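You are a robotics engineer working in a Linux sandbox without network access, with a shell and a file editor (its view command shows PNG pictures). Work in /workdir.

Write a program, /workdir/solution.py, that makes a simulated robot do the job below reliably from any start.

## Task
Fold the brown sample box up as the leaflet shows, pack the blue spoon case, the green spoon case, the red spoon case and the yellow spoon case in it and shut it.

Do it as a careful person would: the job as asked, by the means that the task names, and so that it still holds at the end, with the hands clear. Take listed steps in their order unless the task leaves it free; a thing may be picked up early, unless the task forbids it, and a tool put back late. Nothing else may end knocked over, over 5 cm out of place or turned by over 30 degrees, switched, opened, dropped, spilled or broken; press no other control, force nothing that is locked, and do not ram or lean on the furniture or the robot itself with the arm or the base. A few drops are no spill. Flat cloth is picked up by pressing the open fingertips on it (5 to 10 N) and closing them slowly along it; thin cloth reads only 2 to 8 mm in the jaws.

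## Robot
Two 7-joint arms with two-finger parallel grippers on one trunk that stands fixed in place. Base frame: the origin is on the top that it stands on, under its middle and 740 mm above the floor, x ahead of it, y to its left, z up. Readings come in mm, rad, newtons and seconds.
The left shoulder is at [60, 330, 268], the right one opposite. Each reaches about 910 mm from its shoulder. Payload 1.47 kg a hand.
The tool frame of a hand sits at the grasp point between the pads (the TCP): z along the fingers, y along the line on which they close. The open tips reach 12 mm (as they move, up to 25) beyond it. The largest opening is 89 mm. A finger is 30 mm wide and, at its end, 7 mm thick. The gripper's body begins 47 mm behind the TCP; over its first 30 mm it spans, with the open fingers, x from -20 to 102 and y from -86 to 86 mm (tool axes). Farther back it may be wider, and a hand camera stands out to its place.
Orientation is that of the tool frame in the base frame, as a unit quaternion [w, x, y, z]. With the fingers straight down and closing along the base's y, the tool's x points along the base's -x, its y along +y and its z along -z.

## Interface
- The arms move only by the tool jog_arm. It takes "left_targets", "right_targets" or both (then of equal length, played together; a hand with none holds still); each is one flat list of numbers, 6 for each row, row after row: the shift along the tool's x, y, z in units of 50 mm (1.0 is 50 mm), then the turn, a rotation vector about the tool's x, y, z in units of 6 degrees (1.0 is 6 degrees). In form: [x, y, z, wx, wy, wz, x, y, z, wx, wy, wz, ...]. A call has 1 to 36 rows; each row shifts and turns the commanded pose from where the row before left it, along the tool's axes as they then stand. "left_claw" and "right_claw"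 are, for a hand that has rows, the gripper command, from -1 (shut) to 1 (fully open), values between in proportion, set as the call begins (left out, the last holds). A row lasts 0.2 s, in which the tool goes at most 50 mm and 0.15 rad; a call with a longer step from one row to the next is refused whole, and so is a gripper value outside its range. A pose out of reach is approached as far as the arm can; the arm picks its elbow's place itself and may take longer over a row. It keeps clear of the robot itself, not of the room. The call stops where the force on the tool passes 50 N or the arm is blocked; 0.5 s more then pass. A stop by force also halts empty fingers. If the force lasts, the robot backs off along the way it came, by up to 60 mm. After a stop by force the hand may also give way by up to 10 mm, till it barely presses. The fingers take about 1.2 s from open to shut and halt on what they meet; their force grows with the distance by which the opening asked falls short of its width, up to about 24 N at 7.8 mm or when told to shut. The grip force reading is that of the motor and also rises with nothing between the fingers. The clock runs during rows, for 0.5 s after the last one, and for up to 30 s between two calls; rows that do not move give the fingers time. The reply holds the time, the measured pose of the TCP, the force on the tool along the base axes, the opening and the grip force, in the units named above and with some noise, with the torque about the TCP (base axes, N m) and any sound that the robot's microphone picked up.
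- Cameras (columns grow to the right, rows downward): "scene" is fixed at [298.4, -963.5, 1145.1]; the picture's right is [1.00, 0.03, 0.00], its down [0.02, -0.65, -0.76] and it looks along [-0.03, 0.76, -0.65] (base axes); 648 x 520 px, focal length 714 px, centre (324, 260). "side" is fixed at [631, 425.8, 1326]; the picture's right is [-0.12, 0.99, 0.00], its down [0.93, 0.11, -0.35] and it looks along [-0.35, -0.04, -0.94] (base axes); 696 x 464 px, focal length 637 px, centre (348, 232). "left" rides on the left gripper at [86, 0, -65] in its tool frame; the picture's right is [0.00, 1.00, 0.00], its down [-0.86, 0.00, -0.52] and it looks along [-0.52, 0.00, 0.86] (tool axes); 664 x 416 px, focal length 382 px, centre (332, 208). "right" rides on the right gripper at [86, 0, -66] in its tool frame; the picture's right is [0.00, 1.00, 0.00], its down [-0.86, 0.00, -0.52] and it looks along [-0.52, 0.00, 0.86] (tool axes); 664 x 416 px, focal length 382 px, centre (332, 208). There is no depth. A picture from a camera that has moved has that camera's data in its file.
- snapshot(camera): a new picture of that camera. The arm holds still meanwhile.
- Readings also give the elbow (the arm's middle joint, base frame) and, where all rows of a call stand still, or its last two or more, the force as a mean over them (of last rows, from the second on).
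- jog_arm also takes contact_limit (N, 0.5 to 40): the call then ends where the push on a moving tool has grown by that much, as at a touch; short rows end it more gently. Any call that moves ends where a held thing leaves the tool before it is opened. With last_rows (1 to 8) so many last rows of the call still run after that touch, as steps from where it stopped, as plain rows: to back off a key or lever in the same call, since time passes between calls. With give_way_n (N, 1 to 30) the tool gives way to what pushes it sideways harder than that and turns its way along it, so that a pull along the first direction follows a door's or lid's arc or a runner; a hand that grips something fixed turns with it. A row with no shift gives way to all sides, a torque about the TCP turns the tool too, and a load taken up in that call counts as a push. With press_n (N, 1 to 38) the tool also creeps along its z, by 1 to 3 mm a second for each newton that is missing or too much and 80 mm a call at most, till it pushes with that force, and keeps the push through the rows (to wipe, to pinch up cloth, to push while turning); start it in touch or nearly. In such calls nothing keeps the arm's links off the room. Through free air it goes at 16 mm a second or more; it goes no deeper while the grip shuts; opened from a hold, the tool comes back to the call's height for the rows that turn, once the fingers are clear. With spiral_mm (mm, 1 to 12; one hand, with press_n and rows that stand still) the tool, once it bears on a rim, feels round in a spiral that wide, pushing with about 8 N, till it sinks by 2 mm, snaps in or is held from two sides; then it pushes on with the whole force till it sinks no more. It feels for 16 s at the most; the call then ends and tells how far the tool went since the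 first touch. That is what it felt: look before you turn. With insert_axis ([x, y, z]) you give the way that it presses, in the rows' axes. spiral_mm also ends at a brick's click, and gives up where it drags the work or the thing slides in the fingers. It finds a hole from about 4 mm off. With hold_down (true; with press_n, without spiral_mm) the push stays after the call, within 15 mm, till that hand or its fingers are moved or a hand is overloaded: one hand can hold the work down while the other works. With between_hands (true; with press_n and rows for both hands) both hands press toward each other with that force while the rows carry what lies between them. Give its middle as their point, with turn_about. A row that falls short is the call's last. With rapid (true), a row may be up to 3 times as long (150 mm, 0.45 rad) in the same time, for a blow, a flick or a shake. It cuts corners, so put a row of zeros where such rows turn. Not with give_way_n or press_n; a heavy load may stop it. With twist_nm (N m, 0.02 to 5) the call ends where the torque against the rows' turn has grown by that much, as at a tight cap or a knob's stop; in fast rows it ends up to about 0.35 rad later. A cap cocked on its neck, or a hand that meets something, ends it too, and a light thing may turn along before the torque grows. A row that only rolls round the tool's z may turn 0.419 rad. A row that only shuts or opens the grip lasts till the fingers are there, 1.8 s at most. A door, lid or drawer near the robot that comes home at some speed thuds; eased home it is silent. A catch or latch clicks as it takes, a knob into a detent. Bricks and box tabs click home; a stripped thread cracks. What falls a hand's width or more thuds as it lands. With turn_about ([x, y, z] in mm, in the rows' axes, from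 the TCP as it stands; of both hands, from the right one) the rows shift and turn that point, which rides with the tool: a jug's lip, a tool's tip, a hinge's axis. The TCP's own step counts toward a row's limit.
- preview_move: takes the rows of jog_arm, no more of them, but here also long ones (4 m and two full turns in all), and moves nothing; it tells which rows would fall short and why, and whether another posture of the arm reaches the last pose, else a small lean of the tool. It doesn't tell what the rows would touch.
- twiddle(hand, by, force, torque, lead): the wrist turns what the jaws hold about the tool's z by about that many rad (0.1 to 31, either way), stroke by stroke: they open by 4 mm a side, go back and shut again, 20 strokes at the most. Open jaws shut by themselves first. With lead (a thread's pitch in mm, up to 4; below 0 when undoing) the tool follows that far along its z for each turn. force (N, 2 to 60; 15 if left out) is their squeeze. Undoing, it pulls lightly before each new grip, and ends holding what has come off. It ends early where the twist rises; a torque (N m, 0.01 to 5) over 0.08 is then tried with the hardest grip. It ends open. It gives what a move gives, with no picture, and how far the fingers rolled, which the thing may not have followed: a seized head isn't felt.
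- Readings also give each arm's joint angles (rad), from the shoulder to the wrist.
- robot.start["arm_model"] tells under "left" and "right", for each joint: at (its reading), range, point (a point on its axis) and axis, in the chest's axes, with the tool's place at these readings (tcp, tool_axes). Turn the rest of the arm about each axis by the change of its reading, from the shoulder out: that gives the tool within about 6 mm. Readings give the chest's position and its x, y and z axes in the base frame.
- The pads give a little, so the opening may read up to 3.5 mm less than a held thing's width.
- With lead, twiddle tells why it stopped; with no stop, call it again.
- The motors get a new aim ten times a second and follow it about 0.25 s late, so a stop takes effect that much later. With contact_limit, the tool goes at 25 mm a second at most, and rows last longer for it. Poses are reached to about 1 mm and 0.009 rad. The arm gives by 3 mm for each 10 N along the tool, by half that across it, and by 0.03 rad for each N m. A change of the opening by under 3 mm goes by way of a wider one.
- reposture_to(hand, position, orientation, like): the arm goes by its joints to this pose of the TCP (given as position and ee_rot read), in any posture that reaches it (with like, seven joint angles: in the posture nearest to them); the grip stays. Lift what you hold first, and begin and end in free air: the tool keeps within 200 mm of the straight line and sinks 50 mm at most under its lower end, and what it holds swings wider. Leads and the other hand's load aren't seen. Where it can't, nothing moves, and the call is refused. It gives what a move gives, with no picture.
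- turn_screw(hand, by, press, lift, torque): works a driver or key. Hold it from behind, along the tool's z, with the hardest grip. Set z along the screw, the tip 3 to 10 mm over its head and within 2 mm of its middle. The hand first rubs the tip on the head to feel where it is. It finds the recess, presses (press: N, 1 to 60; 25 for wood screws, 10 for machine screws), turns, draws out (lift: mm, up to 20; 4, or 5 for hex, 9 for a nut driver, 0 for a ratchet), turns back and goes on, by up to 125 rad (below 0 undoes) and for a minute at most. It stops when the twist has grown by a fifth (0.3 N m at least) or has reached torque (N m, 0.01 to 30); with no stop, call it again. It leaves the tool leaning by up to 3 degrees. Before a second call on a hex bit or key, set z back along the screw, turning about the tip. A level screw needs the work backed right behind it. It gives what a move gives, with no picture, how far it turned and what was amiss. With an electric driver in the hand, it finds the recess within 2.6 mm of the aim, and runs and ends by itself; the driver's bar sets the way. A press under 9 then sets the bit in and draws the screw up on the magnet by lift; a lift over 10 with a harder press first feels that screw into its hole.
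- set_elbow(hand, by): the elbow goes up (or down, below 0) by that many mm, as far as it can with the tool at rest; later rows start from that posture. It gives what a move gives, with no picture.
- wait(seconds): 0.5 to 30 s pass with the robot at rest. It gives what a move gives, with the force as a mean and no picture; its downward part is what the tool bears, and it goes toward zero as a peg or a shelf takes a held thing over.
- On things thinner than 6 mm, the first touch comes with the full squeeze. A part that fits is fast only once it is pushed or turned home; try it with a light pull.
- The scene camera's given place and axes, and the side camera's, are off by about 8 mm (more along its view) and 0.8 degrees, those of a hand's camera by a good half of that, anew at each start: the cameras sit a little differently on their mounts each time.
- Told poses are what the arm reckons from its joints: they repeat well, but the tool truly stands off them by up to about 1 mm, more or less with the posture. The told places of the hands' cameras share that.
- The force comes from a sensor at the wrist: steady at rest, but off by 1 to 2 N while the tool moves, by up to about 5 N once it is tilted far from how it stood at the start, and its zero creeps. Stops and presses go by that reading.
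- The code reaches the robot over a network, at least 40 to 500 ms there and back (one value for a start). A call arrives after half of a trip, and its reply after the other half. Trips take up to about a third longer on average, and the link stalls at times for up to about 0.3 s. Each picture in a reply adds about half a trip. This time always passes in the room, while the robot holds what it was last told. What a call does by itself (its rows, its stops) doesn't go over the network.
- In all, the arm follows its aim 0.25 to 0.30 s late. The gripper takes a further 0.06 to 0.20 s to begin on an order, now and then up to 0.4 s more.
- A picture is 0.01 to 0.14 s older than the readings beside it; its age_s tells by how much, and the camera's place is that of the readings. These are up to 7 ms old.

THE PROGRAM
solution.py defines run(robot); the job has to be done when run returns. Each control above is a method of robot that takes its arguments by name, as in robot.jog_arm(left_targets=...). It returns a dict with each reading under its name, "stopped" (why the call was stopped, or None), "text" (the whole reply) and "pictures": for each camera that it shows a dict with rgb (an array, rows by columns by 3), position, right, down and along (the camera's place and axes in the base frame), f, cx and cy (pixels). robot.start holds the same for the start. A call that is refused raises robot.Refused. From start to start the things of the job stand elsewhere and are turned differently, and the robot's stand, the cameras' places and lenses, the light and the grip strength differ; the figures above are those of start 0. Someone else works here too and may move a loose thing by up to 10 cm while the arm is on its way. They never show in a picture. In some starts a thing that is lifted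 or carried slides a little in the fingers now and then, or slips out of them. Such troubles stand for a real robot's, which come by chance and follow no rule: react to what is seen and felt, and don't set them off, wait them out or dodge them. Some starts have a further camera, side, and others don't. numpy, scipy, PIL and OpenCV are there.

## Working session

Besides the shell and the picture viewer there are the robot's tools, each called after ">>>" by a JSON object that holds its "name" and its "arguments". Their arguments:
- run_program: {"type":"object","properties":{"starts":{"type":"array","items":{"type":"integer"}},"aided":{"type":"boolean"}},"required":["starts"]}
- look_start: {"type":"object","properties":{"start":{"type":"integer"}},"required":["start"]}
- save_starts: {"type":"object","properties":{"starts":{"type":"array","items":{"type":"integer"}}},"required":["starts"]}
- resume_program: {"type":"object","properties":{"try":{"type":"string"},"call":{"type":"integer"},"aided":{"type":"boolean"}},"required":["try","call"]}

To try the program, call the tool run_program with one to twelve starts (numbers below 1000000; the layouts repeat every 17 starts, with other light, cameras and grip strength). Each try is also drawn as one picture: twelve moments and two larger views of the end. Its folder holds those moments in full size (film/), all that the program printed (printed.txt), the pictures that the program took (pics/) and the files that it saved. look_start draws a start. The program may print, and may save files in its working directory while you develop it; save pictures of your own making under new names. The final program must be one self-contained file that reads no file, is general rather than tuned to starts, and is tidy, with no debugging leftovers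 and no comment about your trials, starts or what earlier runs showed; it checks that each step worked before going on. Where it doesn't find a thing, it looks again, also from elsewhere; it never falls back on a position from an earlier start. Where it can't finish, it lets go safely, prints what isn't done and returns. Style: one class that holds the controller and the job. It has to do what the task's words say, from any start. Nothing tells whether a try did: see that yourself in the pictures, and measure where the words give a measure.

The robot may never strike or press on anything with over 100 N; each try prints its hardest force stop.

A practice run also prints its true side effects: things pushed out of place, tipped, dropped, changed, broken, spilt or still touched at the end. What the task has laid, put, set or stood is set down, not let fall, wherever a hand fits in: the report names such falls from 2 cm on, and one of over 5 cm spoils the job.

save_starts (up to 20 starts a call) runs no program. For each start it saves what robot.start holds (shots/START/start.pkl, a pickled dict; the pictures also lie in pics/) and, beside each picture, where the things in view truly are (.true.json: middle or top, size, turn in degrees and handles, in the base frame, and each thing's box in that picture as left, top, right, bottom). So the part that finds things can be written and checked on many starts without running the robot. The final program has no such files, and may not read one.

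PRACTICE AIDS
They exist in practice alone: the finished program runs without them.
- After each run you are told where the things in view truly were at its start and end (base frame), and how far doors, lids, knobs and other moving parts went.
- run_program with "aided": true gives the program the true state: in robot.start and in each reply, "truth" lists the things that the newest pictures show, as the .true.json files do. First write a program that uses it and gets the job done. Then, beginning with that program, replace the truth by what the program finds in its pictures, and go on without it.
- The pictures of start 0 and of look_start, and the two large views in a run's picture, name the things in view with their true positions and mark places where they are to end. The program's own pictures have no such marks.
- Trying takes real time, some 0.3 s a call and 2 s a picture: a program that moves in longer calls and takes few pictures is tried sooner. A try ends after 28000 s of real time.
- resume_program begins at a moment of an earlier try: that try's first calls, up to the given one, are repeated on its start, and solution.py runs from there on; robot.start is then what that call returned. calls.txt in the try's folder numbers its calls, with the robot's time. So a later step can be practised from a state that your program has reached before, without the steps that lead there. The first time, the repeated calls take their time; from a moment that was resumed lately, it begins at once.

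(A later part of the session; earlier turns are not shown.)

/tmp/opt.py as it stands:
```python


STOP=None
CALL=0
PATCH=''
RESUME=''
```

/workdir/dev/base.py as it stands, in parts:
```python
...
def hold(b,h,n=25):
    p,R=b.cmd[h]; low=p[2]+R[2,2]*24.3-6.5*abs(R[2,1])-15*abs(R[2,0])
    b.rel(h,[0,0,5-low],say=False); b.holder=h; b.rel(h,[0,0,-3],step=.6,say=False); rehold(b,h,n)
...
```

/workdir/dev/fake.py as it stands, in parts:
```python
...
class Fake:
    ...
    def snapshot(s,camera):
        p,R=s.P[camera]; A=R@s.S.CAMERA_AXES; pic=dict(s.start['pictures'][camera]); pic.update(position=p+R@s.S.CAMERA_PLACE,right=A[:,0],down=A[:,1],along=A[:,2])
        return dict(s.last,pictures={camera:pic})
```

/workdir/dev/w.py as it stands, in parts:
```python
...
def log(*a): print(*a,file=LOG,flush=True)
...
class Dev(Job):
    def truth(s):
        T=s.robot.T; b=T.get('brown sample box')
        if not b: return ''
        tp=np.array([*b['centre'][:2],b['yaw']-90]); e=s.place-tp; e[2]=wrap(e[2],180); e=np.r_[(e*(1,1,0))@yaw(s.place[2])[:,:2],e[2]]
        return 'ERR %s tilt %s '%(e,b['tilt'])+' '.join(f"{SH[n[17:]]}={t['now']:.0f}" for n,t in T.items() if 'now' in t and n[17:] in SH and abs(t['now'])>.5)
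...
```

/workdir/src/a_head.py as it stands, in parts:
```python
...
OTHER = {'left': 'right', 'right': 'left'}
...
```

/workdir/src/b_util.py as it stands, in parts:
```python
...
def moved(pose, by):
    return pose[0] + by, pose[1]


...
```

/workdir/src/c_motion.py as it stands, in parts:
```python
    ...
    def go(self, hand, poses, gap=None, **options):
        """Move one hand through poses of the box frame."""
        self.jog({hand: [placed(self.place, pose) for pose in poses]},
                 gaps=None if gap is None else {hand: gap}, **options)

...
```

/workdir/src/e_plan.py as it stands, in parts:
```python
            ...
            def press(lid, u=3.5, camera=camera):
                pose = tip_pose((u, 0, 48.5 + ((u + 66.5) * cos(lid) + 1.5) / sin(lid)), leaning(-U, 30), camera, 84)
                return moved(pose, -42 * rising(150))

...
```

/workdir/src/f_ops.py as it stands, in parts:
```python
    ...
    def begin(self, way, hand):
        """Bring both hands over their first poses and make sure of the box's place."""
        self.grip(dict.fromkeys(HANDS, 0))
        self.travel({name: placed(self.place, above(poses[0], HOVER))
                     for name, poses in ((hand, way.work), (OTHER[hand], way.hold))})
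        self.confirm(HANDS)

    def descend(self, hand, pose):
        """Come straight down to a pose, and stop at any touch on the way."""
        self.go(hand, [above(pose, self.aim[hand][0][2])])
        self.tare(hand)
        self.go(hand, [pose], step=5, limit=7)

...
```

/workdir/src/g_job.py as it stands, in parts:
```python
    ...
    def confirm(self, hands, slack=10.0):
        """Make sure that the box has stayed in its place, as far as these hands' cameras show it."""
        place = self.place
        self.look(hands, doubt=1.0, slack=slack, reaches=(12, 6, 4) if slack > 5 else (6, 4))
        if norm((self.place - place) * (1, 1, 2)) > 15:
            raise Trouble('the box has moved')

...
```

```bash
cd /workdir; cat mk.py dev/w.py lg.sh dev/ed.py dev/st.py build.sh pic.py; ls runs | tail -8; ls dev
```

```text
"""mk.py [stop=NAME] [from=RUN:CALL] [patch=CODE]: build solution.py with the dev wrapper"""
import sys,subprocess,base64,zlib
a=dict(x.split('=',1) for x in sys.argv[1:])
res,call='',0
if a.get('patch','').endswith('.py'): a['patch']=open(a['patch']).read()
if 'from' in a:
    run,call=a['from'].split(':'); res=base64.b64encode(zlib.compress(open(f'runs/{run}/state{call}.pkl','rb').read())).decode()
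open('/tmp/opt.py','w').write(f"\n\nSTOP={a.get('stop')!r}\nCALL={call}\nPATCH={a.get('patch','')!r}\nRESUME={res!r}\n")
subprocess.run(['./build.sh','/tmp/opt.py','dev/w.py'])


import base64, pickle, sys, time, zlib, traceback
np.set_printoptions(precision=1, suppress=True, linewidth=250)
SH={'left front ear':'LFE','right front ear':'RFE','left back ear':'LBE','right back ear':'RBE','left side':'LS','right side':'RS','front wall':'FW','wall top':'WT','inner wall':'IW','back wall':'BW','lid':'LID','lid flap':'FL','left lid wing':'LW','right lid wing':'RW','flap':'FL','left wing':'LW','right wing':'RW'}
LOG=open('log.txt','w')
def log(*a): print(*a,file=LOG,flush=True)
class Spy:
    def __init__(s,r): s.r=r; s.start=r.start; s.Refused=r.Refused; s.n=0; s.job=None; s.T={}; s.t=0
    def __getattr__(s,name):
        f=getattr(s.r,name)
        def call(**k):
            fr=sys._getframe(1); st=[]
            while fr and fr.f_code.co_name!='run':
                if fr.f_code.co_name not in('jog','go','nudge','<listcomp>','<genexpr>','attempt','follow','views'): st.append(fr.f_code.co_name)
                fr=fr.f_back
            s.n+=1
            try: o=f(**k)
            except s.Refused as e: log(s.n,'REFUSED',e); s.n-=1; raise
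            j=s.job; w='/'.join(list(dict.fromkeys(st[::-1]))[-3:])
            if name=='snapshot':
                for t in o.get('truth',[]): s.T[t['name']]=t
                s.seen={t['name'] for t in o.get('truth',[])}
                log(s.n,'snap',k['camera'],w)
            else:
                s.t=o['time_s']; pl=j.place if j.place is not None and 'survey' not in st else np.zeros(3); out=[]
                for h in HANDS:
                    mv=k.get('hand')==h or any(k.get(h+'_targets',[])) or h+'_claw' in k; F=(np.array(o[h+'_ft_force'])-j.zero[h])@yaw(pl[2])
                    if mv: out.append('%s %s F%s g%.1f'%(h[0].upper(),(np.array(o[h+'_position'])-pl*(1,1,0))@yaw(pl[2]),F,o[h+'_finger_gap']))
                    elif norm(F)>4: out.append('%s F%s'%(h[0],F))
                snd=[l for l in o['text'].splitlines() if 'sound' in l.lower() or 'heard' in l.lower() or 'micro' in l.lower()]
                log(s.n,'%.0fs'%s.t,name[:3],w,*out,o['stopped'] or '',*snd)
            return o
        return call
class Dev(Job):
    def truth(s):
        T=s.robot.T; b=T.get('brown sample box')
        if not b: return ''
        tp=np.array([*b['centre'][:2],b['yaw']-90]); e=s.place-tp; e[2]=wrap(e[2],180); e=np.r_[(e*(1,1,0))@yaw(s.place[2])[:,:2],e[2]]
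        return 'ERR %s tilt %s '%(e,b['tilt'])+' '.join(f"{SH[n[17:]]}={t['now']:.0f}" for n,t in T.items() if 'now' in t and n[17:] in SH and abs(t['now'])>.5)
    def fit(s,*a,**k):
        r=Job.fit(s,*a,**k); log('  FIT %.2f'%r,s.place,' '.join('%s=%.0f'%(SH.get(n,n),v) for n,v in s.folds.items() if abs(v)>.5 and n in SH)); t=s.truth()
        if t: log('  TRU',t)
        return r
    def sight_case(s,shot,c):
        r=Job.sight_case(s,shot,c); s.sc[c]=max(s.sc.get(c,0),r[0]); return r
    def spot_cases(s,shots,colours,*a,**k):
        s.sc={}
        r=Job.spot_cases(s,shots,colours,*a,**k)
        for c in colours:
            t=s.robot.T.get(c+' spoon case'); si=[]
            log('  CASE',c,s.cases.get(c) if c in r else None,'%.2f'%s.sc.get(c,0),'true',t and (t['centre'],t['yaw'],t['tilt']))
        return r
    def plan_move(s,steps,*a):
        t=time.time(); o=Job.plan_move(s,steps,*a); r=o[1:]; log('  MOVE',r[0],r[1][0],r[1][1][:,0],r[2][0],'->',r[2][-1],len(r[2]),r[3],'%.0fs'%(time.time()-t)); return o
    def travel(s,*a,**k):
        try: return Job.travel(s,*a,**k)
        except NoWay as e: log('  NOWAY',e); raise
    def attempt(s,steps):
        d={k:v for k,v in s.__dict__.items() if k not in('robot','field','ground','last','survey','go')}
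        pickle.dump(d,open('state%d.pkl'%s.robot.n,'wb')); log('== STEP',steps[0][0],'call',s.robot.n,'try',s.tries[steps[0][0]],'t %.0f'%s.robot.t,'real %.0f'%(time.time()-T0))
        if steps[0][0]==STOP: raise KeyboardInterrupt
        try: return Job.attempt(s,steps)
        except Trouble as e: log('!! TROUBLE',steps[0][0],e); raise
T0=time.time()
def run(robot):
    r=Spy(robot)
    if RESUME:
        j=Dev.__new__(Dev); j.__dict__.update(pickle.loads(zlib.decompress(base64.b64decode(RESUME)))); j.robot=r; j.__dict__.setdefault('barred',[]); j.__dict__.setdefault('clicks',0); j.last=robot.start; r.n=CALL
        if 'left_position' not in j.last or True: r.job=j; j.last=r.wait(seconds=.5)
        j.chart(j.things,np.zeros((0,3))); j.survey=lambda:None
        for h in HANDS:
            if norm(j.aim[h][0]-j.pose(h)[0])>15: j.aim[h]=j.pose(h); log('AIM RESET',h)
    else: j=Dev(r)
    r.job=j
    try: exec(PATCH,{**globals(),'j':j,'r':r}); j.run()
    except KeyboardInterrupt: print('stopped')
    except Exception: print(traceback.format_exc()[-1500:]); log(traceback.format_exc())
    log('END t %.0f'%r.t,'real %.0f'%(time.time()-T0))
#!/bin/bash
# lg.sh RUN [from-call] [to-call] : brief log;  with a 4th argument all calls
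awk -v a=${2:-0} -v b=${3:-99999} -v all=$4 '{ if ($1 ~ /^[0-9]+$/) n=$1; if (n>=a && n<=b) { if (all=="") { if ($1 !~ /^[0-9]+$/ || /stopped|REFUSED|click|thud/) print n": "$0 } else if ($0 !~ / snap |\/bear|survey/) print } }' runs/$1/log.txt | sed 's/  */ /g; s/\[ /[/g; s/ \]/]/g; s/; the commanded pose is now the measured one//' | cut -c1-175
p='/workdir/src/'
def sub(f,*pairs):
    s=open(p+f).read()
    for a,b in pairs:
        assert s.count(a)==1,(f,s.count(a),a); s=s.replace(a,b)
    open(p+f,'w').write(s)
"""load a state pkl into an offline job"""
import sys,pickle,importlib.util,subprocess,numpy as np
sys.path.insert(0,'/workdir/dev')
src=''.join(open('/workdir/src/'+f).read() for f in 'a_head.py b_util.py b_init.py c_motion.py d_vision.py e_plan.py f_ops.py g_job.py'.split())
exec(compile(src,'sol','exec'))
np.set_printoptions(precision=1,suppress=True,linewidth=200)
def load(run,call):
    j=Job.__new__(Job); j.__dict__.update(pickle.load(open(f'/workdir/runs/{run}/state{call}.pkl','rb')))
    j.chart(j.things,np.zeros((0,3)))
    if not hasattr(j,'last'):
        j.last={}
        for h in HANDS:
            p,R=j.aim[h]; q=Rotation.from_matrix(R).as_quat()
            j.last.update({h+'_position':p,h+'_ee_rot':[q[3],*q[:3]],h+'_joint angles':j.posture(h,p[None],R[None])[1][0],h+'_finger_gap':0})
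    return j
#!/bin/bash
cat src/a_head.py src/b_util.py src/b_init.py src/c_motion.py src/d_vision.py src/e_plan.py src/f_ops.py src/g_job.py ${@:-src/h_run.py} > solution.py
"""pic.py RUN cols call...: montage of the pictures of these snapshot calls -> v/m.png"""
import sys,glob,re,subprocess
run=sys.argv[1]
snaps=[int(l.split()[0]) for l in open(f'runs/{run}/log.txt') if re.match(r'\d+ snap',l)]
files=[f for f in sorted(glob.glob(f'runs/{run}/pics/*.png'),key=lambda f:(int(f.split('/')[-1].split('_')[0]),f)) if not f.split('/')[-1].startswith('000')]
files=files[-len(snaps):]
subprocess.run(['python','montage.py','v/m.png',sys.argv[2],'664']+[files[snaps.index(int(c))] for c in sys.argv[3:]])
048_start0
049_start0
050_start0
051_start0
052_start0
053_start0
054_start0
055_start0
base.py
c1.py
c2.py
c3.py
dry.py
e1.py
e10.py
e11.py
e12.py
e13.py
e14.py
e15.py
e16.py
e17.py
e18.py
e19.py
e2.py
e20.py
e21.py
e22.py
e23.py
e3.py
e4.py
e5.py
e6.py
e7.py
e8.py
e9.py
ed.py
fake.py
model.py
ops.py
ortho.py
p1.py
p2.py
p3.py
p4.py
p5.py
p6.py
s1.py
s1run.py
s2run.py
s3run.py
s4run.py
st.py
sv
t1.py
t2.py
t3.py
t4.py
v1.py
v2.py
v3.py
v4.py
w.py
x1.py
x2.py
```

```bash
cd /workdir; ./lg.sh 055_start0 419 480 1 | head -70; echo ......; ./lg.sh 055_start0 759 800 1 | head -60
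```

```text
 FIT 0.92 [300.9 -75.7 -90.5] LS=90 LFE=90 LBE=82 RS=90 RFE=90 RBE=81 FW=90 WT=90 IW=90
 TRU ERR [-0.3 0.9 -0.5] tilt 0 LBE=79 LS=89 IW=90 WT=90 LFE=90 FW=89 RFE=90 RBE=78 RS=89
== STEP left wing call 419 try 0 t 599 real 181
420 602s rep crease/begin/travel L [-185.1 -140.4 124.9] F[-0.5 -0.1 -0.2] g0.0 
421 604s rep crease/begin/travel R [-185.8 58.8 124.8] F[0.2 -0.6 0.5] g0.0 
 FIT 0.98 [301.2 -74.2 -90.2] LS=90 LFE=90 LBE=82 RS=90 RFE=90 RBE=81 FW=90 WT=90 IW=90
 TRU ERR [-1.8 1.1 -0.2] tilt 0 LBE=79 LS=89 IW=90 WT=90 LFE=90 FW=89 RFE=90 RBE=78 RS=89
424 606s jog crease/press/descend R [-184.7 59.4 125.] F[0.1 -0.5 -0.1] g0.0 
425 610s jog crease/press/descend R [-185.1 58. 33.2] F[-0.1 0.3 0.6] g0.0 
426 612s jog crease/press R [-185.3 58.5 27.3] F[-0.2 0.6 0.9] g0.0 
!! TROUBLE left wing the right hand finds nothing to press on
439 628s jog withdraw/let_go R [-186.7 59.6 26.6] F[0.4 -3.7 9.2] g0.0 
440 629s jog withdraw/let_go/rise R [-184.6 60.6 124.2] F[0.1 -0.2 0.] g0.0 
 FIT 0.91 [302.2 -73.2 -90.2] LS=90 LFE=90 LBE=82 RS=90 RFE=90 RBE=81 FW=90 WT=90 IW=90
 TRU ERR [-1.8 1.1 -0.2] tilt 0 LBE=78 LS=89 IW=90 WT=90 LFE=90 FW=89 RFE=90 RBE=78 RS=89
== STEP left wing call 442 try 1 t 629 real 231
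443 631s jog crease/begin/travel L [-184. -140.5 125.1] F[-0.5 -0. -0.5] g0.0 
444 632s jog crease/begin/travel R [-184.8 57.6 124.] F[0.3 0.1 -0.1] g0.0 
 FIT 0.97 [302.2 -73.1 -90.2] LS=90 LFE=90 LBE=82 RS=90 RFE=90 RBE=81 FW=90 WT=90 IW=90
 TRU ERR [-1.9 1.2 -0.2] tilt 0 LBE=78 LS=89 IW=90 WT=90 LFE=90 FW=89 RFE=90 RBE=78 RS=89
447 633s jog crease/press/descend R [-184.9 58.6 124.4] F[0.1 0.4 -0.2] g0.0 
448 637s jog crease/press/descend R [-184.3 57.3 31.8] F[-0.2 -0.5 0.6] g0.0 
449 639s jog crease/press R [-185.2 57. 27.1] F[1.1 -1.4 4.1] g0.0 
 FIT 1.00 [303.5 -71.4 -90.3] LS=90 LFE=90 LBE=82 RS=90 RFE=90 RBE=81 FW=90 WT=90 IW=90
 TRU ERR [-1.6 1.5 -0.3] tilt 0 LBE=78 LS=89 IW=90 WT=90 LFE=90 FW=89 RFE=90 RBE=78 RS=89
462 653s jog crease/prise/descend L [-184.5 -138. 125.2] F[-0.3 -0.2 0.2] g0.0 r F[6.6 -5.4 24.7] 
463 658s jog crease/prise/descend L [-184.4 -137.4 29.1] F[-0.3 -0. -0.1] g0.0 r F[6.4 -5.4 24.4] 
464 660s jog crease/prise L [-184.1 -137.6 24.7] F[0. -0.4 0.3] g0.0 r F[6.4 -5. 24.4] 
465 660s jog crease/prise L [-184.1 -137.5 24.7] F[-0.8 -0.6 2.7] g0.0 r F[6.6 -4.8 24.3] 
466 663s jog crease/prise L [-184.2 -133. 24.5] F[0.5 -4.9 3.2] g0.0 r F[6. -5.2 24.] 
467 664s jog crease/prise L [-184.8 -131.4 24.6] F[-0.4 -7. 5.] g0.0 r F[4.1 -3.3 22.8] 
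468 666s jog crease/prise L [-184.9 -130.8 24.5] F[-0.2 -10.1 5.5] g0.0 r F[3.6 -2.6 22.1] 
469 667s jog crease/prise L [-185.3 -129.5 24.6] F[0.2 -11.1 6.4] g0.0 r F[2.8 -1.1 21.3] 
470 668s jog crease/prise L [-185.7 -128.8 27.1] F[-0.1 -7.5 -1.2] g0.0 r F[2. -0.5 20.6] 
471 670s jog crease/prise L [-186.4 -127. 32.8] F[-0.3 -8.6 -2.4] g0.0 r F[1.1 0.4 20.4] 
472 672s jog crease/prise L [-186.3 -122.9 40.5] F[-1.2 -10.8 -0.1] g0.0 r F[0.8 2.4 19.4] 
473 672s jog crease/prise L [-184.5 -129.7 51.9] F[0.6 0. 0.] g0.0 r F[0.4 2.1 19.1] 
474 673s jog crease/prise L [-184.8 -140.8 69.5] F[0.1 0.3 -0.7] g0.0 r F[0.6 2.2 19.3] 
475 681s jog crease L [-184.2 -62.5 33.3] F[-0.1 -0.1 -0.4] g0.0 r F[0.6 2.2 19.4] 
476 682s jog crease L [-184.2 -63. 94.1] F[0.2 0. -0.5] g0.0 r F[1. 2.1 19.6] 
477 683s jog crease/settle/let_go L [-184. -62.8 103.4] F[0.1 0.1 -0.5] g0.0 R [-185.1 60.4 26.7] F[-2.1 0.6 5.9] g0.0 
478 685s jog settle/let_go/rise L [-184.1 -62.8 125.7] F[-0. 0.2 -0.4] g0.0 R [-183.1 58.7 123.] F[-0.3 -0.5 0.1] g0.0 
 FIT 0.91 [306.3 -72.2 -90.3] LS=90 LFE=90 LBE=82 RS=90 RFE=90 RBE=81 FW=90 WT=90 IW=90 LW=4
 TRU ERR [-1.8 1.3 -0.3] tilt 0 LBE=78 LS=89 IW=90 WT=90 LFE=90 FW=89 RFE=90 RBE=78 RS=89 LW=6
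!! TROUBLE left wing the left wing stands at only 4 degrees
......
 CASE yellow [371.2 136.4 0.] 0.44 true ([368.0, 136.0, 13.0], -1.0, 0)
== STEP back wall call 759 try 0 t 1123 real 1130
760 1126s jog raise_back/begin/grip L [22.9 -42.4 125.2] F[-0.2 0.8 -0.3] g0.0 R [-221.9 -31.3 126.1] F[0.2 0.1 0.1] g0.0 
761 1127s jog raise_back/begin/travel R [-237.5 0.1 125.2] F[0.6 0.2 -0.1] g0.0 
762 1128s jog raise_back/begin/travel L [63.4 -0.2 125.5] F[-0.1 0.3 -0.4] g0.0 
 FIT 0.96 [325.8 114.1 89.7] LS=90 LFE=90 LBE=82 RS=90 RFE=90 RBE=81 FW=90 WT=90 IW=90 LW=85 RW=84 FL=79
 TRU ERR [1.1 -1.8 0.7] tilt 0 LBE=78 LS=89 IW=90 WT=89 LFE=90 FW=89 RFE=90 RBE=78 RS=89 LW=85 RW=84 FL=83
765 1130s jog raise_back/pinch/grip L [59.7 -1.4 125.4] F[-0.1 0.2 -0.3] g24.1 
766 1131s jog raise_back/pinch/descend L [63.4 -0.1 125.1] F[-0. 0.7 -0.4] g24.1 
767 1135s jog raise_back/pinch/descend L [63.2 -0.3 41.7] F[-0.2 -0.2 0.2] g24.1 
768 1137s jog raise_back/pinch/grip L [63.4 0. 42.4] F[-0.4 -0.1 -0.2] g9.6 
 FIT 0.99 [326. 114. 89.4] LS=90 LFE=90 LBE=82 RS=90 RFE=90 RBE=81 FW=90 WT=90 IW=90 LW=85 RW=86 FL=82
 TRU ERR [0. -2. 0.4] tilt 0 LBE=78 LS=89 IW=92 WT=89 LFE=90 FW=90 RFE=90 RBE=78 RS=89 LW=85 RW=84 FL=83
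770 1139s jog raise_back/pinch/grip R [-241.6 1.6 124.6] F[0.2 0. -0.3] g24.1 
771 1140s jog raise_back/pinch/descend R [-238.3 -0.2 124.4] F[0.2 0.5 -0.4] g24.1 
772 1144s jog raise_back/pinch/descend R [-237.4 0.1 40.3] F[0. -0.4 0.8] g24.1 
773 1146s jog raise_back/pinch/grip R [-237.6 0.2 40.2] F[-1.4 -0.4 0.7] g2.6 
774 1152s jog raise_back R [-216.1 -0.5 98.1] F[1.4 -0.5 -0.6] g2.6 
775 1154s jog raise_back/grip R [-216.6 -0.2 97.8] F[-0.1 -0.6 0.5] g30.0 
776 1155s jog raise_back R [-203.9 0.3 152.7] F[0.2 -0.7 0.8] g30.0 
777 1157s jog raise_back R [-271.9 0.1 136.] F[0.2 -0.1 0.6] g0.0 
778 1158s jog raise_back/descend 
779 1162s jog raise_back/descend R [-273. -0.7 31.3] F[-0.2 -0. 0.2] g0.0 
780 1170s jog raise_back R [-71.4 0.4 161.1] F[-0. 0.4 -0.5] g0.0 
781 1171s jog raise_back R [-64.8 0.4 161.1] F[-0.1 -0. 0.] g0.0 
782 1173s jog raise_back R [-207.8 -0.3 102.3] F[0.2 0. 0.2] g0.0 
783 1174s jog raise_back R [-247.1 0.8 102.1] F[0.8 -0.3 -0.1] g0.0 
784 1175s jog settle/let_go/grip L [63.6 0.6 42.3] F[0.3 0.1 0.4] g23.8 
785 1176s jog raise_back/settle/let_go L [64. 0.6 51.7] F[0.2 0.1 0.] g23.8 R [-252.1 0.2 111.] F[-0.1 0.3 0.1] g0.0 
786 1178s jog settle/let_go/rise L [64.1 0.4 125.9] F[0.2 0. 0.4] g23.8 R [-252.8 0.1 125.8] F[0.1 0. -0.3] g0.0 
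 FIT 0.76 [326.4 116. 89.5] LS=90 LFE=90 LBE=90 RS=90 RFE=90 RBE=90 FW=90 WT=90 IW=90 LW=90 RW=82 FL=90 BW=4 LID=21
 TRU ERR [1.1 -2.4 0.5] tilt 0 LBE=78 LS=89 IW=91 WT=88 LFE=90 FW=89 RFE=90 RBE=78 RS=89 LW=85 RW=84 LID=25 FL=65
!! TROUBLE back wall the back wall stands at only 4 degrees
 FIT 0.84 [326.3 115.9 89.5] LS=90 LFE=90 LBE=90 RS=90 RFE=90 RBE=90 FW=90 WT=90 IW=90 LW=90 RW=81 FL=89 BW=2 LID=24
 TRU ERR [0.9 -2.3 0.5] tilt 0 LBE=78 LS=89 IW=91 WT=88 LFE=90 FW=89 RFE=90 RBE=78 RS=89 LW=85 RW=84 LID=25 FL=65
== STEP back wall call 790 try 1 t 1178 real 1253
791 1181s jog raise_back/begin/grip L [62.3 0.5 125.6] F[0.1 -0.4 0.2] g0.0 R [-254.7 0.8 125.8] F[-0.1 0.4 0.] g0.0 
792 1182s rep raise_back/begin/travel R [-237.9 -0.1 125.] F[-0.1 -0. -0.5] g0.0 
793 1183s jog raise_back/begin/travel L [63.4 -0.5 125.6] F[0.1 -0.2 0.3] g0.0 
 FIT 0.95 [326.1 115.4 89.7] LS=90 LFE=90 LBE=90 RS=90 RFE=90 RBE=90 FW=90 WT=90 IW=90 LW=90 RW=80 FL=90 BW=4 LID=22
 TRU ERR [0.5 -2.1 0.7] tilt 0 LBE=78 LS=89 IW=91 WT=88 LFE=90 FW=89 RFE=90 RBE=78 RS=89 LW=85 RW=84 LID=25 FL=65
796 1186s jog raise_back/pinch/grip L [63.8 -0.9 125.5] F[0. -0.2 -0.1] g24.1 
797 1186s jog raise_back/pinch/descend L [62.7 0. 125.4] F[-0.1 -0.2 0.2] g24.1 
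798 1190s jog raise_back/pinch/descend L [63.1 -0.2 41.5] F[-0.1 -0.1 -0.2] g24.1 
799 1192s jog raise_back/pinch/grip L [63.2 -0.2 41.4] F[-0.2 -0. 0.] g9.6 
 FIT 0.97 [326.1 114.9 89.1] LS=90 LFE=90 LBE=90 RS=90 RFE=90 RBE=90 FW=90 WT=90 IW=90 LW=90 RW=81 FL=92 BW=1 LID=26
 TRU ERR [-0.1 -2.1 0.1] tilt 0 LBE=78 LS=89 IW=92 WT=89 LFE=90 FW=90 RFE=90 RBE=78 RS=89 LW=85 RW=84 LID=25 FL=65
```

```bash
cd /workdir; cat dev/e22.py | head -80; echo -------; cat dev/e23.py | head -80
```

```text
def lidstate(b,cams,tag):
    T=truth(b,cams,tag); t=T.get('brown sample box lid')
    if not t: return None
    c=b.Rb.T@(np.array(t['centre'])-b.O); L=t['now']
    bw=np.degrees(np.arctan2(c[2]-1.5,-(c[0]+66.5))-np.arctan2(61*sd(L),47+61*cd(L)))
    e=np.array([-66.5-47*cd(bw)-122.5*cd(bw+L),1.5+47*sd(bw)+122.5*sd(bw+L)])
    print('     BW %.0f LID %.0f end'%(bw,L),e); return bw,L,e
def must(b,h):
    if b.last['stopped'] or np.linalg.norm(b.pose(h)[0]-b.cmd[h][0])>6: raise SystemError('short')
def carry(b,h,O1,y1,f):
    O0=b.O.copy(); y0=b.T['brown sample box']['yaw']%360; W=[]
    for t in np.linspace(0,1,8)[1:]:
        b.O=O0+(np.array(O1)-O0)*t; b.Rb=rot([0,0,1],y0+(y1-y0)*t-90); W.append(f())
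    b.go(h,W); must(b,h)
def Q(b,t,lid=None,lam=30,r=80,g=84):
    lid=t if lid is None else lid
    C=np.array([-66.5-47*cd(t),0,1.5+47*sd(t)]); d=np.array([-cd(t+lid),0,sd(t+lid)]); o=np.array([-sd(t+lid),0,-cd(t+lid)])
    z=np.array([sd(lam),0,-cd(lam)]); n=np.array([cd(lam),0,sd(lam)])
    w=np.clip((t+lid-60)/50,0,1)
    return b.tip((1-w)*(C+122.5*d+z*27-n*12)+w*(C+(r+6)*d+1.5*o-6.5*n),z,[0,-1,0],L=tipz(g),dy=-g/2)
def E(b,lid,u=3.5,lam=30,g=84):
    return b.tip((u,0,48.5+((u+66.5)*cd(lid)+1.5)/sd(lid)),[sd(lam),0,-cd(lam)],[0,-1,0],L=tipz(g),dy=-g/2)
def run(robot):
    b=B(robot); h='right'
    lidstate(b,('scene','left'),'start')
    b.go(h,[Q(b,15),Q(b,23)],claw=cl(84)); must(b,h)
    for A in ((27,31,35,40),(45,50,55),(60,64,68)):
        b.go(h,[Q(b,a) for a in A],step=10); must(b,h); lidstate(b,(h,'left'),'push')
    b.go(h,[E(b,55,-15),E(b,62,-5),E(b,68)],step=5); must(b,h); lidstate(b,(h,'left'),'ready')
    Z=[-sd(22),0,-cd(22)]
    def C(u,z): return b.tip((u,0,z),Z,[1,0,0],L=tipz(80),dx=-15)
    b.go('left',[C(78,35),C(78,68)],step=10); must(b,'left'); lidstate(b,('left','right'),'up')
    for u in (60,53):
        b.go('left',[C(u,68)],step=3); must(b,'left'); print(b.Rb.T@b.F('right')); lidstate(b,('left','right'),'flap')
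    for a in (72,76):
        b.go(h,[E(b,a)],step=1.5); lidstate(b,('left','right'),'down')
        if b.F(h)[2]>12: return
    b.go('left',[C(80,72),C(90,85)],step=8); lidstate(b,('left','right'),'away')
    for a in (80,84,87,89,90,91,92):
        b.go(h,[E(b,a)],step=1.5); lidstate(b,('left',),'down')
        if 'click' in b.last['text'] or 'sound' in b.last['text']: print(b.last['text'][-400:])
        if b.F(h)[2]>12: break
    b.rel(h,[-2,0,10],step=2); lidstate(b,('left','right'),'up')
    b.rel(h,[-20,0,50],step=6); lidstate(b,('left','right','scene'),'free')
    b.last=robot.wait(seconds=5); lidstate(b,('left','right','scene'),'free')
-------
def lidstate(b,cams,tag):
    T=truth(b,cams,tag); t=T.get('brown sample box lid')
    if not t: return None
    c=b.Rb.T@(np.array(t['centre'])-b.O); L=t['now']
    bw=np.degrees(np.arctan2(c[2]-1.5,-(c[0]+66.5))-np.arctan2(61*sd(L),47+61*cd(L)))
    e=np.array([-66.5-47*cd(bw)-122.5*cd(bw+L),1.5+47*sd(bw)+122.5*sd(bw+L)])
    print('     BW %.0f LID %.0f end'%(bw,L),e); return bw,L,e
def must(b,h):
    if b.last['stopped'] or np.linalg.norm(b.pose(h)[0]-b.cmd[h][0])>6: raise SystemError('short')
def carry(b,h,O1,y1,f):
    O0=b.O.copy(); y0=b.T['brown sample box']['yaw']%360; W=[]
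    for t in np.linspace(0,1,8)[1:]:
        b.O=O0+(np.array(O1)-O0)*t; b.Rb=rot([0,0,1],y0+(y1-y0)*t-90); W.append(f())
    b.go(h,W); must(b,h)
def Q(b,t,lid=None,lam=30,r=80,g=84):
    lid=t if lid is None else lid
    C=np.array([-66.5-47*cd(t),0,1.5+47*sd(t)]); d=np.array([-cd(t+lid),0,sd(t+lid)]); o=np.array([-sd(t+lid),0,-cd(t+lid)])
    z=np.array([sd(lam),0,-cd(lam)]); n=np.array([cd(lam),0,sd(lam)])
    w=np.clip((t+lid-60)/50,0,1)
    return b.tip((1-w)*(C+122.5*d+z*27-n*12)+w*(C+(r+6)*d+1.5*o-6.5*n),z,[0,-1,0],L=tipz(g),dy=-g/2)
def E(b,lid,u=3.5,lam=30,g=84):
    return b.tip((u,0,48.5+((u+66.5)*cd(lid)+1.5)/sd(lid)),[sd(lam),0,-cd(lam)],[0,-1,0],L=tipz(g),dy=-g/2)
def run(robot):
    b=B(robot); h='right'
    lidstate(b,('scene','left'),'start')
    for i in range(8):
        b.rel(h,[0,0,-1],step=.5); lidstate(b,('left',),'down')
        print([l for l in b.last['text'].split('\n') if not l.startswith(('left','right','chest','time','stops'))])
        if b.F(h)[2]>15: break
    b.last=robot.wait(seconds=5)
    b.rel(h,[-2,0,15],step=2); lidstate(b,('left','right'),'up')
    b.rel(h,[-10,0,20],step=6); lidstate(b,('left','right','scene'),'free')
```

```bash
cd /workdir; nproc; for r in 047_start0 055_start0; do grep -h "prise" runs/$r/log.txt | grep -v "descend" | sed 's/  */ /g; s/\[ /[/g' | awk '{ $2=""; $3=""; print }' | cut -c1-120 | grep -A11 -E "lift_front|roll_front" | head -16; done; ./lg.sh 055_start0 480 700 | grep -E "STEP|TROUBLE|MOVE"
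```

```text
2
364   roll_front/prise l F[-5.1 -2.7 22. ] R [178.1 14.6 24.3] F[0.4 -2.2 6.1] g0.0
365   roll_front/prise l F[-4.5 -2.9 21.6] R [172.5 15.6 24.3] F[3.8 -0.1 5.5] g0.0
366   roll_front/prise l F[-4.8 -2.5 21.7] R [170.6 15.3 24.3] F[8. 1.7 5.7] g0.0
367   roll_front/prise l F[-4.8 -2.4 21.3] R [170.2 15.3 24.3] F[11.2 2.4 5.9] g0.0
368   roll_front/prise l F[-5. -2.7 21.9] R [169.1 15.5 30.7] F[11.9 3.3 0.3] g0.0
369   roll_front/prise l F[-5.1 -2.7 22.3] R [166.5 15.5 42.5] F[12.1 3.8 1.6] g0.0
370   roll_front/prise l F[-5.4 -2.7 22. ] R [161.7 15.5 52.6] F[12.2 2.2 2.6] g0.0
371   roll_front/prise l F[-5.6 -3.1 22.4] R [150.4 15.6 63.6] F[8.6 2.1 4.7] g0.0
372   roll_front/prise l F[-5.7 -3.3 22.2] R [158.1 14.9 72.3] F[-0. 0.3 -0.4] g0.0
373   roll_front/prise l F[-5.6 -2.9 22.3] R [180. 14.9 67.6] F[0.1 0.4 -0.3] g0.0
364   roll_front/lift_front/prise l F[-4.4 -3.6 21.7] R [177.2 15.2 24.2] F[-0. 0.6 0.4] g0.0
365   roll_front/lift_front/prise l F[-4.8 -3.8 21.8] R [177.2 15.3 24.2] F[0.3 -0.3 3.2] g0.0
366   roll_front/lift_front/prise l F[-4.8 -3.7 21.5] R [171.5 15.2 24.2] F[3.7 0.4 4. ] g0.0
367   roll_front/lift_front/prise l F[-4.4 -3.7 21.2] R [170.9 15.3 24.3] F[10.5 2. 4.8] g0.0
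368   roll_front/lift_front/prise l F[-4.4 -3.6 21.3] R [170.5 15.3 24.3] F[13. 2.2 4.7] g0.0
369   roll_front/lift_front/prise l F[-4.8 -3.6 21.5] R [170. 15.4 32.3] F[9.7 2.9 0.7] g0.0
370   roll_front/lift_front/prise l F[-5.2 -3.5 21.9] R [166.7 15.6 43.1] F[12.9 3.2 2.5] g0.0
371   roll_front/lift_front/prise l F[-5.1 -3.8 22.2] R [161.2 15.8 53.8] F[12.7 2.3 3.7] g0.0
372   roll_front/lift_front/prise l F[-5.5 -3.8 21.9] R [151. 16. 63.6] F[7.8 1.4 4.1] g0.0
373   roll_front/lift_front/prise l F[-5.7 -3.4 22.2] R [158.8 14.7 73.4] F[0.3 0.3 0. ] g0.0
374   roll_front/lift_front/prise l F[-4.7 -3.5 21.7] R [179.8 15. 69.5] F[-0.1 0.3 0.3] g0.0
464   crease/prise L [-184.1 -137.6 24.7] F[0. -0.4 0.3] g0.0 r F[6.4 -5. 24.4]
465   crease/prise L [-184.1 -137.5 24.7] F[-0.8 -0.6 2.7] g0.0 r F[6.6 -4.8 24.3]
466   crease/prise L [-184.2 -133. 24.5] F[0.5 -4.9 3.2] g0.0 r F[6. -5.2 24. ]
467   crease/prise L [-184.8 -131.4 24.6] F[-0.4 -7. 5. ] g0.0 r F[4.1 -3.3 22.8]
468   crease/prise L [-184.9 -130.8 24.5] F[-0.2 -10.1 5.5] g0.0 r F[3.6 -2.6 22.1]
480: !! TROUBLE left wing the left wing stands at only 4 degrees
482: == STEP left wing call 482 try 2 t 685 real 350
501: !! TROUBLE left wing the right hand finds nothing to press on
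505: == STEP left wing call 505 try 3 t 716 real 406
542: == STEP right wing call 542 try 0 t 774 real 513
542: MOVE right [63.5 0. 41.3] [0. 1. 0.] [310.3 -69.9 -90.6] -> [310.3 105.1 89.4] 19 True 3s
600: !! TROUBLE right wing the right wing stands at only 6 degrees
602: == STEP right wing call 602 try 1 t 869 real 685
640: !! TROUBLE right wing the right wing stands at only 14 degrees
642: == STEP right wing call 642 try 2 t 924 real 793
667: == STEP flap call 667 try 0 t 966 real 864
```

```bash
cd /workdir; grep -h "crease" runs/047_start0/log.txt | grep -v "descend\|bear\|snap\|travel" | sed 's/  */ /g; s/\[ /[/g' | awk '{ $2=""; $3=""; print }' | cut -c1-120 | head -42; grep -h "tuck_ear" runs/047_start0/log.txt | grep -v "descend\|bear\|snap\|travel" | sed 's/  */ /g; s/\[ /[/g' | cut -c1-140 | head -12;  ./lg.sh 047_start0 0 345 | grep -E "STEP|TROUBLE|MOVE"
```

```text
88   crease/press L [32.1 53.6 27.5] F[-1.2 1. 3.6] g0.0
97   crease/prise l F[-6.7 5.3 24.7] R [32.6 -150.8 24.6] F[-0.1 -0.3 0.4] g0.0
98   crease/prise l F[-6.7 5.3 24.8] R [32.8 -150.7 24.4] F[-0.3 -0.1 2.3] g0.0
99   crease/prise l F[-6.5 5.2 24. ] R [32.7 -144.6 24.3] F[0.9 -1.8 2.8] g0.0
100   crease/prise l F[-6.1 5.3 24.3] R [32.8 -144.2 24.3] F[-0.8 -6.3 6. ] g0.0
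101   crease/prise l F[-5.9 4.9 24.1] R [32.8 -143.5 24.4] F[0.1 -10.2 6.6] g0.0
102   crease/prise l F[-6. 5.1 24. ] R [32.8 -143.3 24.4] F[-0.1 -11.9 7.5] g0.0
103   crease/prise l F[-6. 5.2 23.9] R [32.9 -143.1 24.4] F[-0.8 -13.7 8.3] g0.0
104   crease/prise l F[-5.8 5.4 24.2] R [32.6 -142.9 27.8] F[2.3 -11.3 -0.4] g0.0
105   crease/prise l F[-5.5 5.5 23.9] R [32.5 -141.2 35. ] F[2.4 -12.6 -0.7] g0.0
106   crease/prise l F[-5.4 5.4 24.2] R [32.3 -136.9 45.2] F[0.7 -14. 2.6] g0.0
107   crease/prise l F[-5.6 5.7 24.4] R [31.9 -139.1 56.1] F[-0.6 0.2 0. ] g0.0
108   crease/prise l F[-5.1 5.2 23.9] R [32. -152.8 69.7] F[0. 0.2 0.1] g0.0
109   crease l F[-4.4 5.7 23.5] R [33.5 -63.9 42.7] F[-6.2 -12.4 23.3] g0.0
110   crease l F[-4.1 5.6 23.7] r F[-2.2 -6.4 12.6]
111   crease l F[-4.1 5.7 23.8] R [32. -61.4 93.5] F[0.2 -0.2 0.1] g0.0
112   crease/settle/let_go L [31.4 57.3 29.8] F[-0. -0.2 -0.1] g0.0 R [31.9 -61.6 102.2] F[0.1 -0.3 0. ] g0.0
122   crease/press R [32.2 -54. 27.5] F[-0.5 -0.4 1.5] g0.0
135   crease/prise L [32.6 150.8 24.7] F[-0. -0.2 0.6] g0.0 r F[-6. -4.8 23.3]
136   crease/prise L [32.6 150.8 24.7] F[-0.7 0.4 3. ] g0.0 r F[-6.2 -5. 23.3]
137   crease/prise L [32.7 144.7 24.9] F[0. 2. 2.7] g0.0 r F[-5.9 -5. 23. ]
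138   crease/prise L [32.8 143.8 24.8] F[2.4 9.5 4.5] g0.0 r F[-5.7 -4.4 23. ]
139   crease/prise L [32.7 143.3 24.8] F[3.2 12.5 4.9] g0.0 r F[-5.6 -4.9 23.1]
140   crease/prise L [31.4 142.4 28.4] F[3.2 11. -0.2] g0.0 r F[-5.6 -5.8 23.3]
141   crease/prise L [31. 140.8 36.3] F[2.5 12.6 -0.8] g0.0 r F[-5.4 -5.8 23.5]
142   crease/prise L [30.5 136.5 45.5] F[2.4 14.8 2.6] g0.0 r F[-5.4 -5.9 23.5]
143   crease/prise L [32. 141.7 56.8] F[0.1 -0. 0. ] g0.0 r F[-5.3 -5.5 22.9]
144   crease/prise L [31.3 152.6 69.6] F[0.2 -0.1 -0.1] g0.0 r F[-5.1 -5.4 23.3]
145   crease L [34.5 62.8 42. ] F[-1.8 11.3 24.3] g0.0 r F[-4.7 -5.2 22.8]
146   crease l F[0.9 6.1 15.1] r F[-4.7 -5.5 23. ]
147   crease L [31.2 61. 92.5] F[0.5 -0.2 -0.4] g0.0 r F[-4.5 -5.3 22.7]
148   crease/settle/let_go L [31.7 61.1 102.4] F[0.4 -0.4 -0.2] g0.0 R [32.7 -55.8 26.9] F[0.5 1.4 3.8] g0.0
158 218s jog tuck_ear/press L [25.1 56.2 27.4] F[-1.2 0.6 3.9] g0.0 
165 231s jog tuck_ear l F[-2.7 3.9 15.7] R [32.8 -65.3 39.7] F[0.3 0.2 0.3] g0.0 
166 232s jog tuck_ear l F[-2.7 4. 15.5] R [90.6 -60.9 40.4] F[0. 0.2 -0.2] g0.0 
167 233s jog tuck_ear/settle/let_go L [24.9 59.8 32.5] F[-0.4 0.2 0.1] g0.0 R [90. -61.2 50. ] F[-0.1 -0.1 -0.2] g0.0 
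177 245s jog tuck_ear/press L [24.6 54.6 27.5] F[-1.6 -1.6 3.5] g0.0 
184 258s jog tuck_ear l F[-4.2 3. 16.7] R [-33.3 -65.5 40.5] F[0.2 0.3 0.2] g0.0 
185 260s jog tuck_ear l F[-4.2 2.2 15.9] R [-90.4 -61.1 40.5] F[0.1 -0.1 -0.1] g0.0 
186 261s jog tuck_ear/settle/let_go L [25.5 59.1 31.6] F[-0.4 -0.2 0.4] g0.0 R [-90. -60.9 49.9] F[0. 0.1 0. ] g0.0 
196 273s jog tuck_ear/press R [-25.3 -55.3 27.3] F[-0.1 0. 2. ] g0.0 
208 292s jog tuck_ear L [32.6 66.5 39.1] F[0.5 -0.2 0.1] g0.0 r F[-4.8 -2.6 18. ] 
209 293s jog tuck_ear L [90.1 61.5 39.7] F[-0.1 0.4 -0.3] g0.0 r F[-4.8 -2.5 18.2] 
210 294s jog tuck_ear/settle/let_go L [90.1 61.4 49.6] F[0.2 0.4 -0.1] g0.0 R [-25.5 -59.7 27.9] F[0.2 0.3 -0.6] g0.0 
66: MOVE right [0. 0. 27.3] [0. -1. 0.] [269.6 131.3 12.4] -> [294.6 56.3 12.4] 4 True 0s
66: == STEP left side call 66 try 0 t 68 real 116
66: MOVE right [0. 0. 27.3] [0. -1. 0.] [269.6 131.3 12.4] -> [294.6 56.3 12.4] 4 True 0s
115: == STEP right side call 115 try 0 t 153 real 222
151: == STEP left front ear call 151 try 0 t 207 real 294
170: == STEP left back ear call 170 try 0 t 235 real 331
189: == STEP right front ear call 189 try 0 t 262 real 371
213: == STEP right back ear call 213 try 0 t 296 real 422
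213: MOVE right [0. 95.7 43.6] [1. 0. 0.] [295.4 83.4 10.1] -> [270.4 -16.6 80.1] 8 True 6s
243: !! TROUBLE right back ear the box is not where it was
247: == STEP right back ear call 247 try 1 t 350 real 506
261: !! TROUBLE right back ear the box is not where it was
265: == STEP right back ear call 265 try 2 t 370 real 532
279: !! TROUBLE right back ear the box is not where it was
283: == STEP right back ear call 283 try 3 t 389 real 557
297: !! TROUBLE right back ear the box is not where it was
301: == STEP right back ear call 301 try 4 t 408 real 582
301: MOVE right [0. 95.6 43.6] [1. 0. 0.] [274.2 -21.6 79.7] -> [299.2 -71.6 -90.3] 18 True 4s
345: == STEP front wall call 345 try 0 t 482 real 675
```

```bash
cd /workdir; grep -n "" runs/047_start0/calls.txt | sed -n '168,174p' | cut -c1-100; cat > dev/x3.py <<'EOF'
import types
def tuck(s,name,way,hand):
    s.begin(way, hand)
    s.press(OTHER[hand], way.hold[0], 20)
    s.confirm([hand], slack=3)
    s.descend(hand, way.path[0])
    s.go(hand, way.path[1:], rest=1)
    side=V*np.sign(way.path[0][0][1])
    def tr(tag):
        r.snapshot(camera='scene'); log('   ',tag,s.truth())
    tr('max 0')
    for e in (6,11,16,21):
        s.go(hand,[moved(way.path[-1],side*e)],step=4,rest=2); tr('max %d'%e)
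        s.go(hand, way.path[-2:-10:-2],rest=2); tr('rest')
        s.go(hand, way.path[-8::2])
    raise KeyboardInterrupt
j.tuck_ear=types.MethodType(tuck,j)
EOF
python mk.py from=047_start0:170 patch=dev/x3.py
```

```text
168:168 234.8 s snapshot
169:169 234.9 s snapshot
170:170 237.0 s reposture_to
171:171 237.8 s jog_arm
172:172 237.9 s snapshot
173:173 238.0 s snapshot
174:174 239.2 s jog_arm
```

>>> {"name": "resume_program", "arguments": {"try": "047_start0", "call": 169, "aided": true}}

```text
start 0: the program ran to its end; ended at 236 s after 1 calls; force stops 0; side effects: none; picture: runs/056_start0/film.png
truly, at the start (base frame, mm): brown sample box middle [269.0, 130.0, 2.0], turned 102.0 degrees; blue spoon case middle [264.0, 371.0, 14.0], turned 82.0 degrees; brown sample box inside top [267.0, 130.0, 3.0], turned 102.0 degrees; green spoon case middle [282.0, 467.0, 14.0], turned 77.0 degrees; red spoon case middle [191.0, 384.0, 14.0], turned 75.0 degrees; yellow spoon case middle [209.0, 481.0, 14.0], turned 81.0 degrees; brown sample box left front ear middle [384.0, 38.0, 2.0], turned to -0.0 degrees (shut 90.0, open 0.0); brown sample box front wall middle [357.0, 150.0, 2.0], turned to -0.0 degrees (shut 90.0, open 0.0); brown sample box wall top middle [383.0, 156.0, 2.0], turned to -0.0 degrees (shut 90.0, open 0.0); brown sample box inner wall middle [409.0, 161.0, 2.0], turned to -0.0 degrees (shut 90.0, open 0.0); brown sample box left side middle [293.0, 18.0, 2.0], turned to 0.0 degrees (shut 90.0, open 0.0); blue t-shirt middle [19.0, 701.0, 22.0], its own corners (two of the hem, then the upper outer ends) [[-140.0, 810.0, 40.0], [129.0, 801.0, 34.0], [176.0, 678.0, 20.0], [-119.0, 655.0, 36.0]], the middle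 of its top edge [54.0, 576.0, 44.0], 23% lying open; laundry basket middle [15.0, 700.0, 25.0], turned 90.0 degrees; brown sample box left back ear middle [206.0, -1.0, 2.0], turned to 0.0 degrees (shut 90.0, open 0.0); brown sample box right front ear middle [334.0, 263.0, 2.0], turned to -0.0 degrees (shut 90.0, open 0.0); brown sample box back wall middle [180.0, 111.0, 2.0], turned to -0.0 degrees (shut 90.0, open 0.0)
truly, at the end (base frame, mm): brown sample box middle [293.0, 81.0, 2.0], turned 99.0 degrees; blue spoon case middle [264.0, 371.0, 14.0], turned 82.0 degrees; brown sample box inside top [291.0, 81.0, 3.0], turned 99.0 degrees; green spoon case middle [282.0, 467.0, 14.0], turned 77.0 degrees; red spoon case middle [191.0, 384.0, 14.0], turned 75.0 degrees; yellow spoon case middle [209.0, 481.0, 14.0], turned 81.0 degrees; brown sample box left front ear middle [371.0, 26.0, 29.0], turned to 79.7 degrees (shut 90.0, open 0.0); brown sample box right side middle [278.0, 175.0, 25.0], turned to 81.6 degrees (shut 90.0, open 0.0); brown sample box right front ear middle [362.0, 204.0, 22.0], turned to -33.2 degrees (shut 90.0, open 0.0); brown sample box front wall middle [382.0, 95.0, 2.0], turned to 0.1 degrees (shut 90.0, open 0.0); brown sample box wall top middle [409.0, 100.0, 2.0], turned to 0.0 degrees (shut 90.0, open 0.0); brown sample box left side middle [308.0, -13.0, 25.0], turned to 81.0 degrees (shut 90.0, open 0.0); brown sample box inner wall middle [435.0, 104.0, 2.0], turned to -0.0 degrees (shut 90.0, open 0.0); brown sample box right back ear middle [191.0, 176.0, 23.0], turned to -33.1 degrees (shut 90.0, open 0.0); brown sample box back wall middle [204.0, 67.0, 2.0], turned to 0.0 degrees (shut 90.0, open 0.0); brown sample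 box left back ear middle [226.0, -41.0, 22.0], turned to -34.5 degrees (shut 90.0, open 0.0)
truly, parts that move: brown sample box left front ear turns from 90 (shut) to 0 (open) degrees: -0 at the start, -74.3 to 155.8 on the way, 79.7 at the end; brown sample box front wall turns from 90 (shut) to 0 (open) degrees: -0 at the start, -0 to 0.1 on the way, 0.1 at the end; brown sample box wall top turns from 90 (shut) to 0 (open) degrees: -0 at the start, -0 to -0 on the way, 0 at the end; brown sample box inner wall turns from 90 (shut) to 0 (open) degrees: -0 at the start, -0 to -0 on the way, -0 at the end; brown sample box left side turns from 90 (shut) to 0 (open) degrees: 0 at the start, 0 to 159.8 on the way, 81 at the end; brown sample box left back ear turns from 90 (shut) to 0 (open) degrees: 0 at the start, -74.2 to 0.2 on the way, -34.5 at the end; brown sample box right front ear turns from 90 (shut) to 0 (open) degrees: -0 at the start, -71.4 to -0 on the way, -33.2 at the end; brown sample box back wall turns from 90 (shut) to 0 (open) degrees: -0 at the start, -0 to 0.1 on the way, 0 at the end
Traceback (most recent call last):
  File "solution.py", line 1653, in run
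    try: exec(PATCH,{**globals(),'j':j,'r':r}); j.run()
                                                ~~~~~^^
  File "solution.py", line 1558, in run
    self.attempt(steps)
    ~~~~~~~~~~~~^^^^^^^
  File "solution.py", line 1638, in attempt
    pickle.dump(d,open('state%d.pkl'%s.robot.n,'wb')); log('== STEP',steps[0][0],'call',s.robot.n,'try',s.tries[steps[0][0]],'t %.0f'%s.robot.t,'real %.0f'%(time.time()-T0))
    ~~~~~~~~~~~^^^^^^^^^^^^^^^^^^^^^^^^^^^^^^^^^^^^^^
_pickle.PicklingError: Can't pickle <class '<run_path>.Dev'>: import of module '<run_path>' failed
```

```bash
cd /workdir; sed -i 's/^j.tuck_ear=.*/Dev.tuck_ear=tuck/' dev/x3.py; python mk.py from=047_start0:170 patch=dev/x3.py
```

```text
(no output)
```

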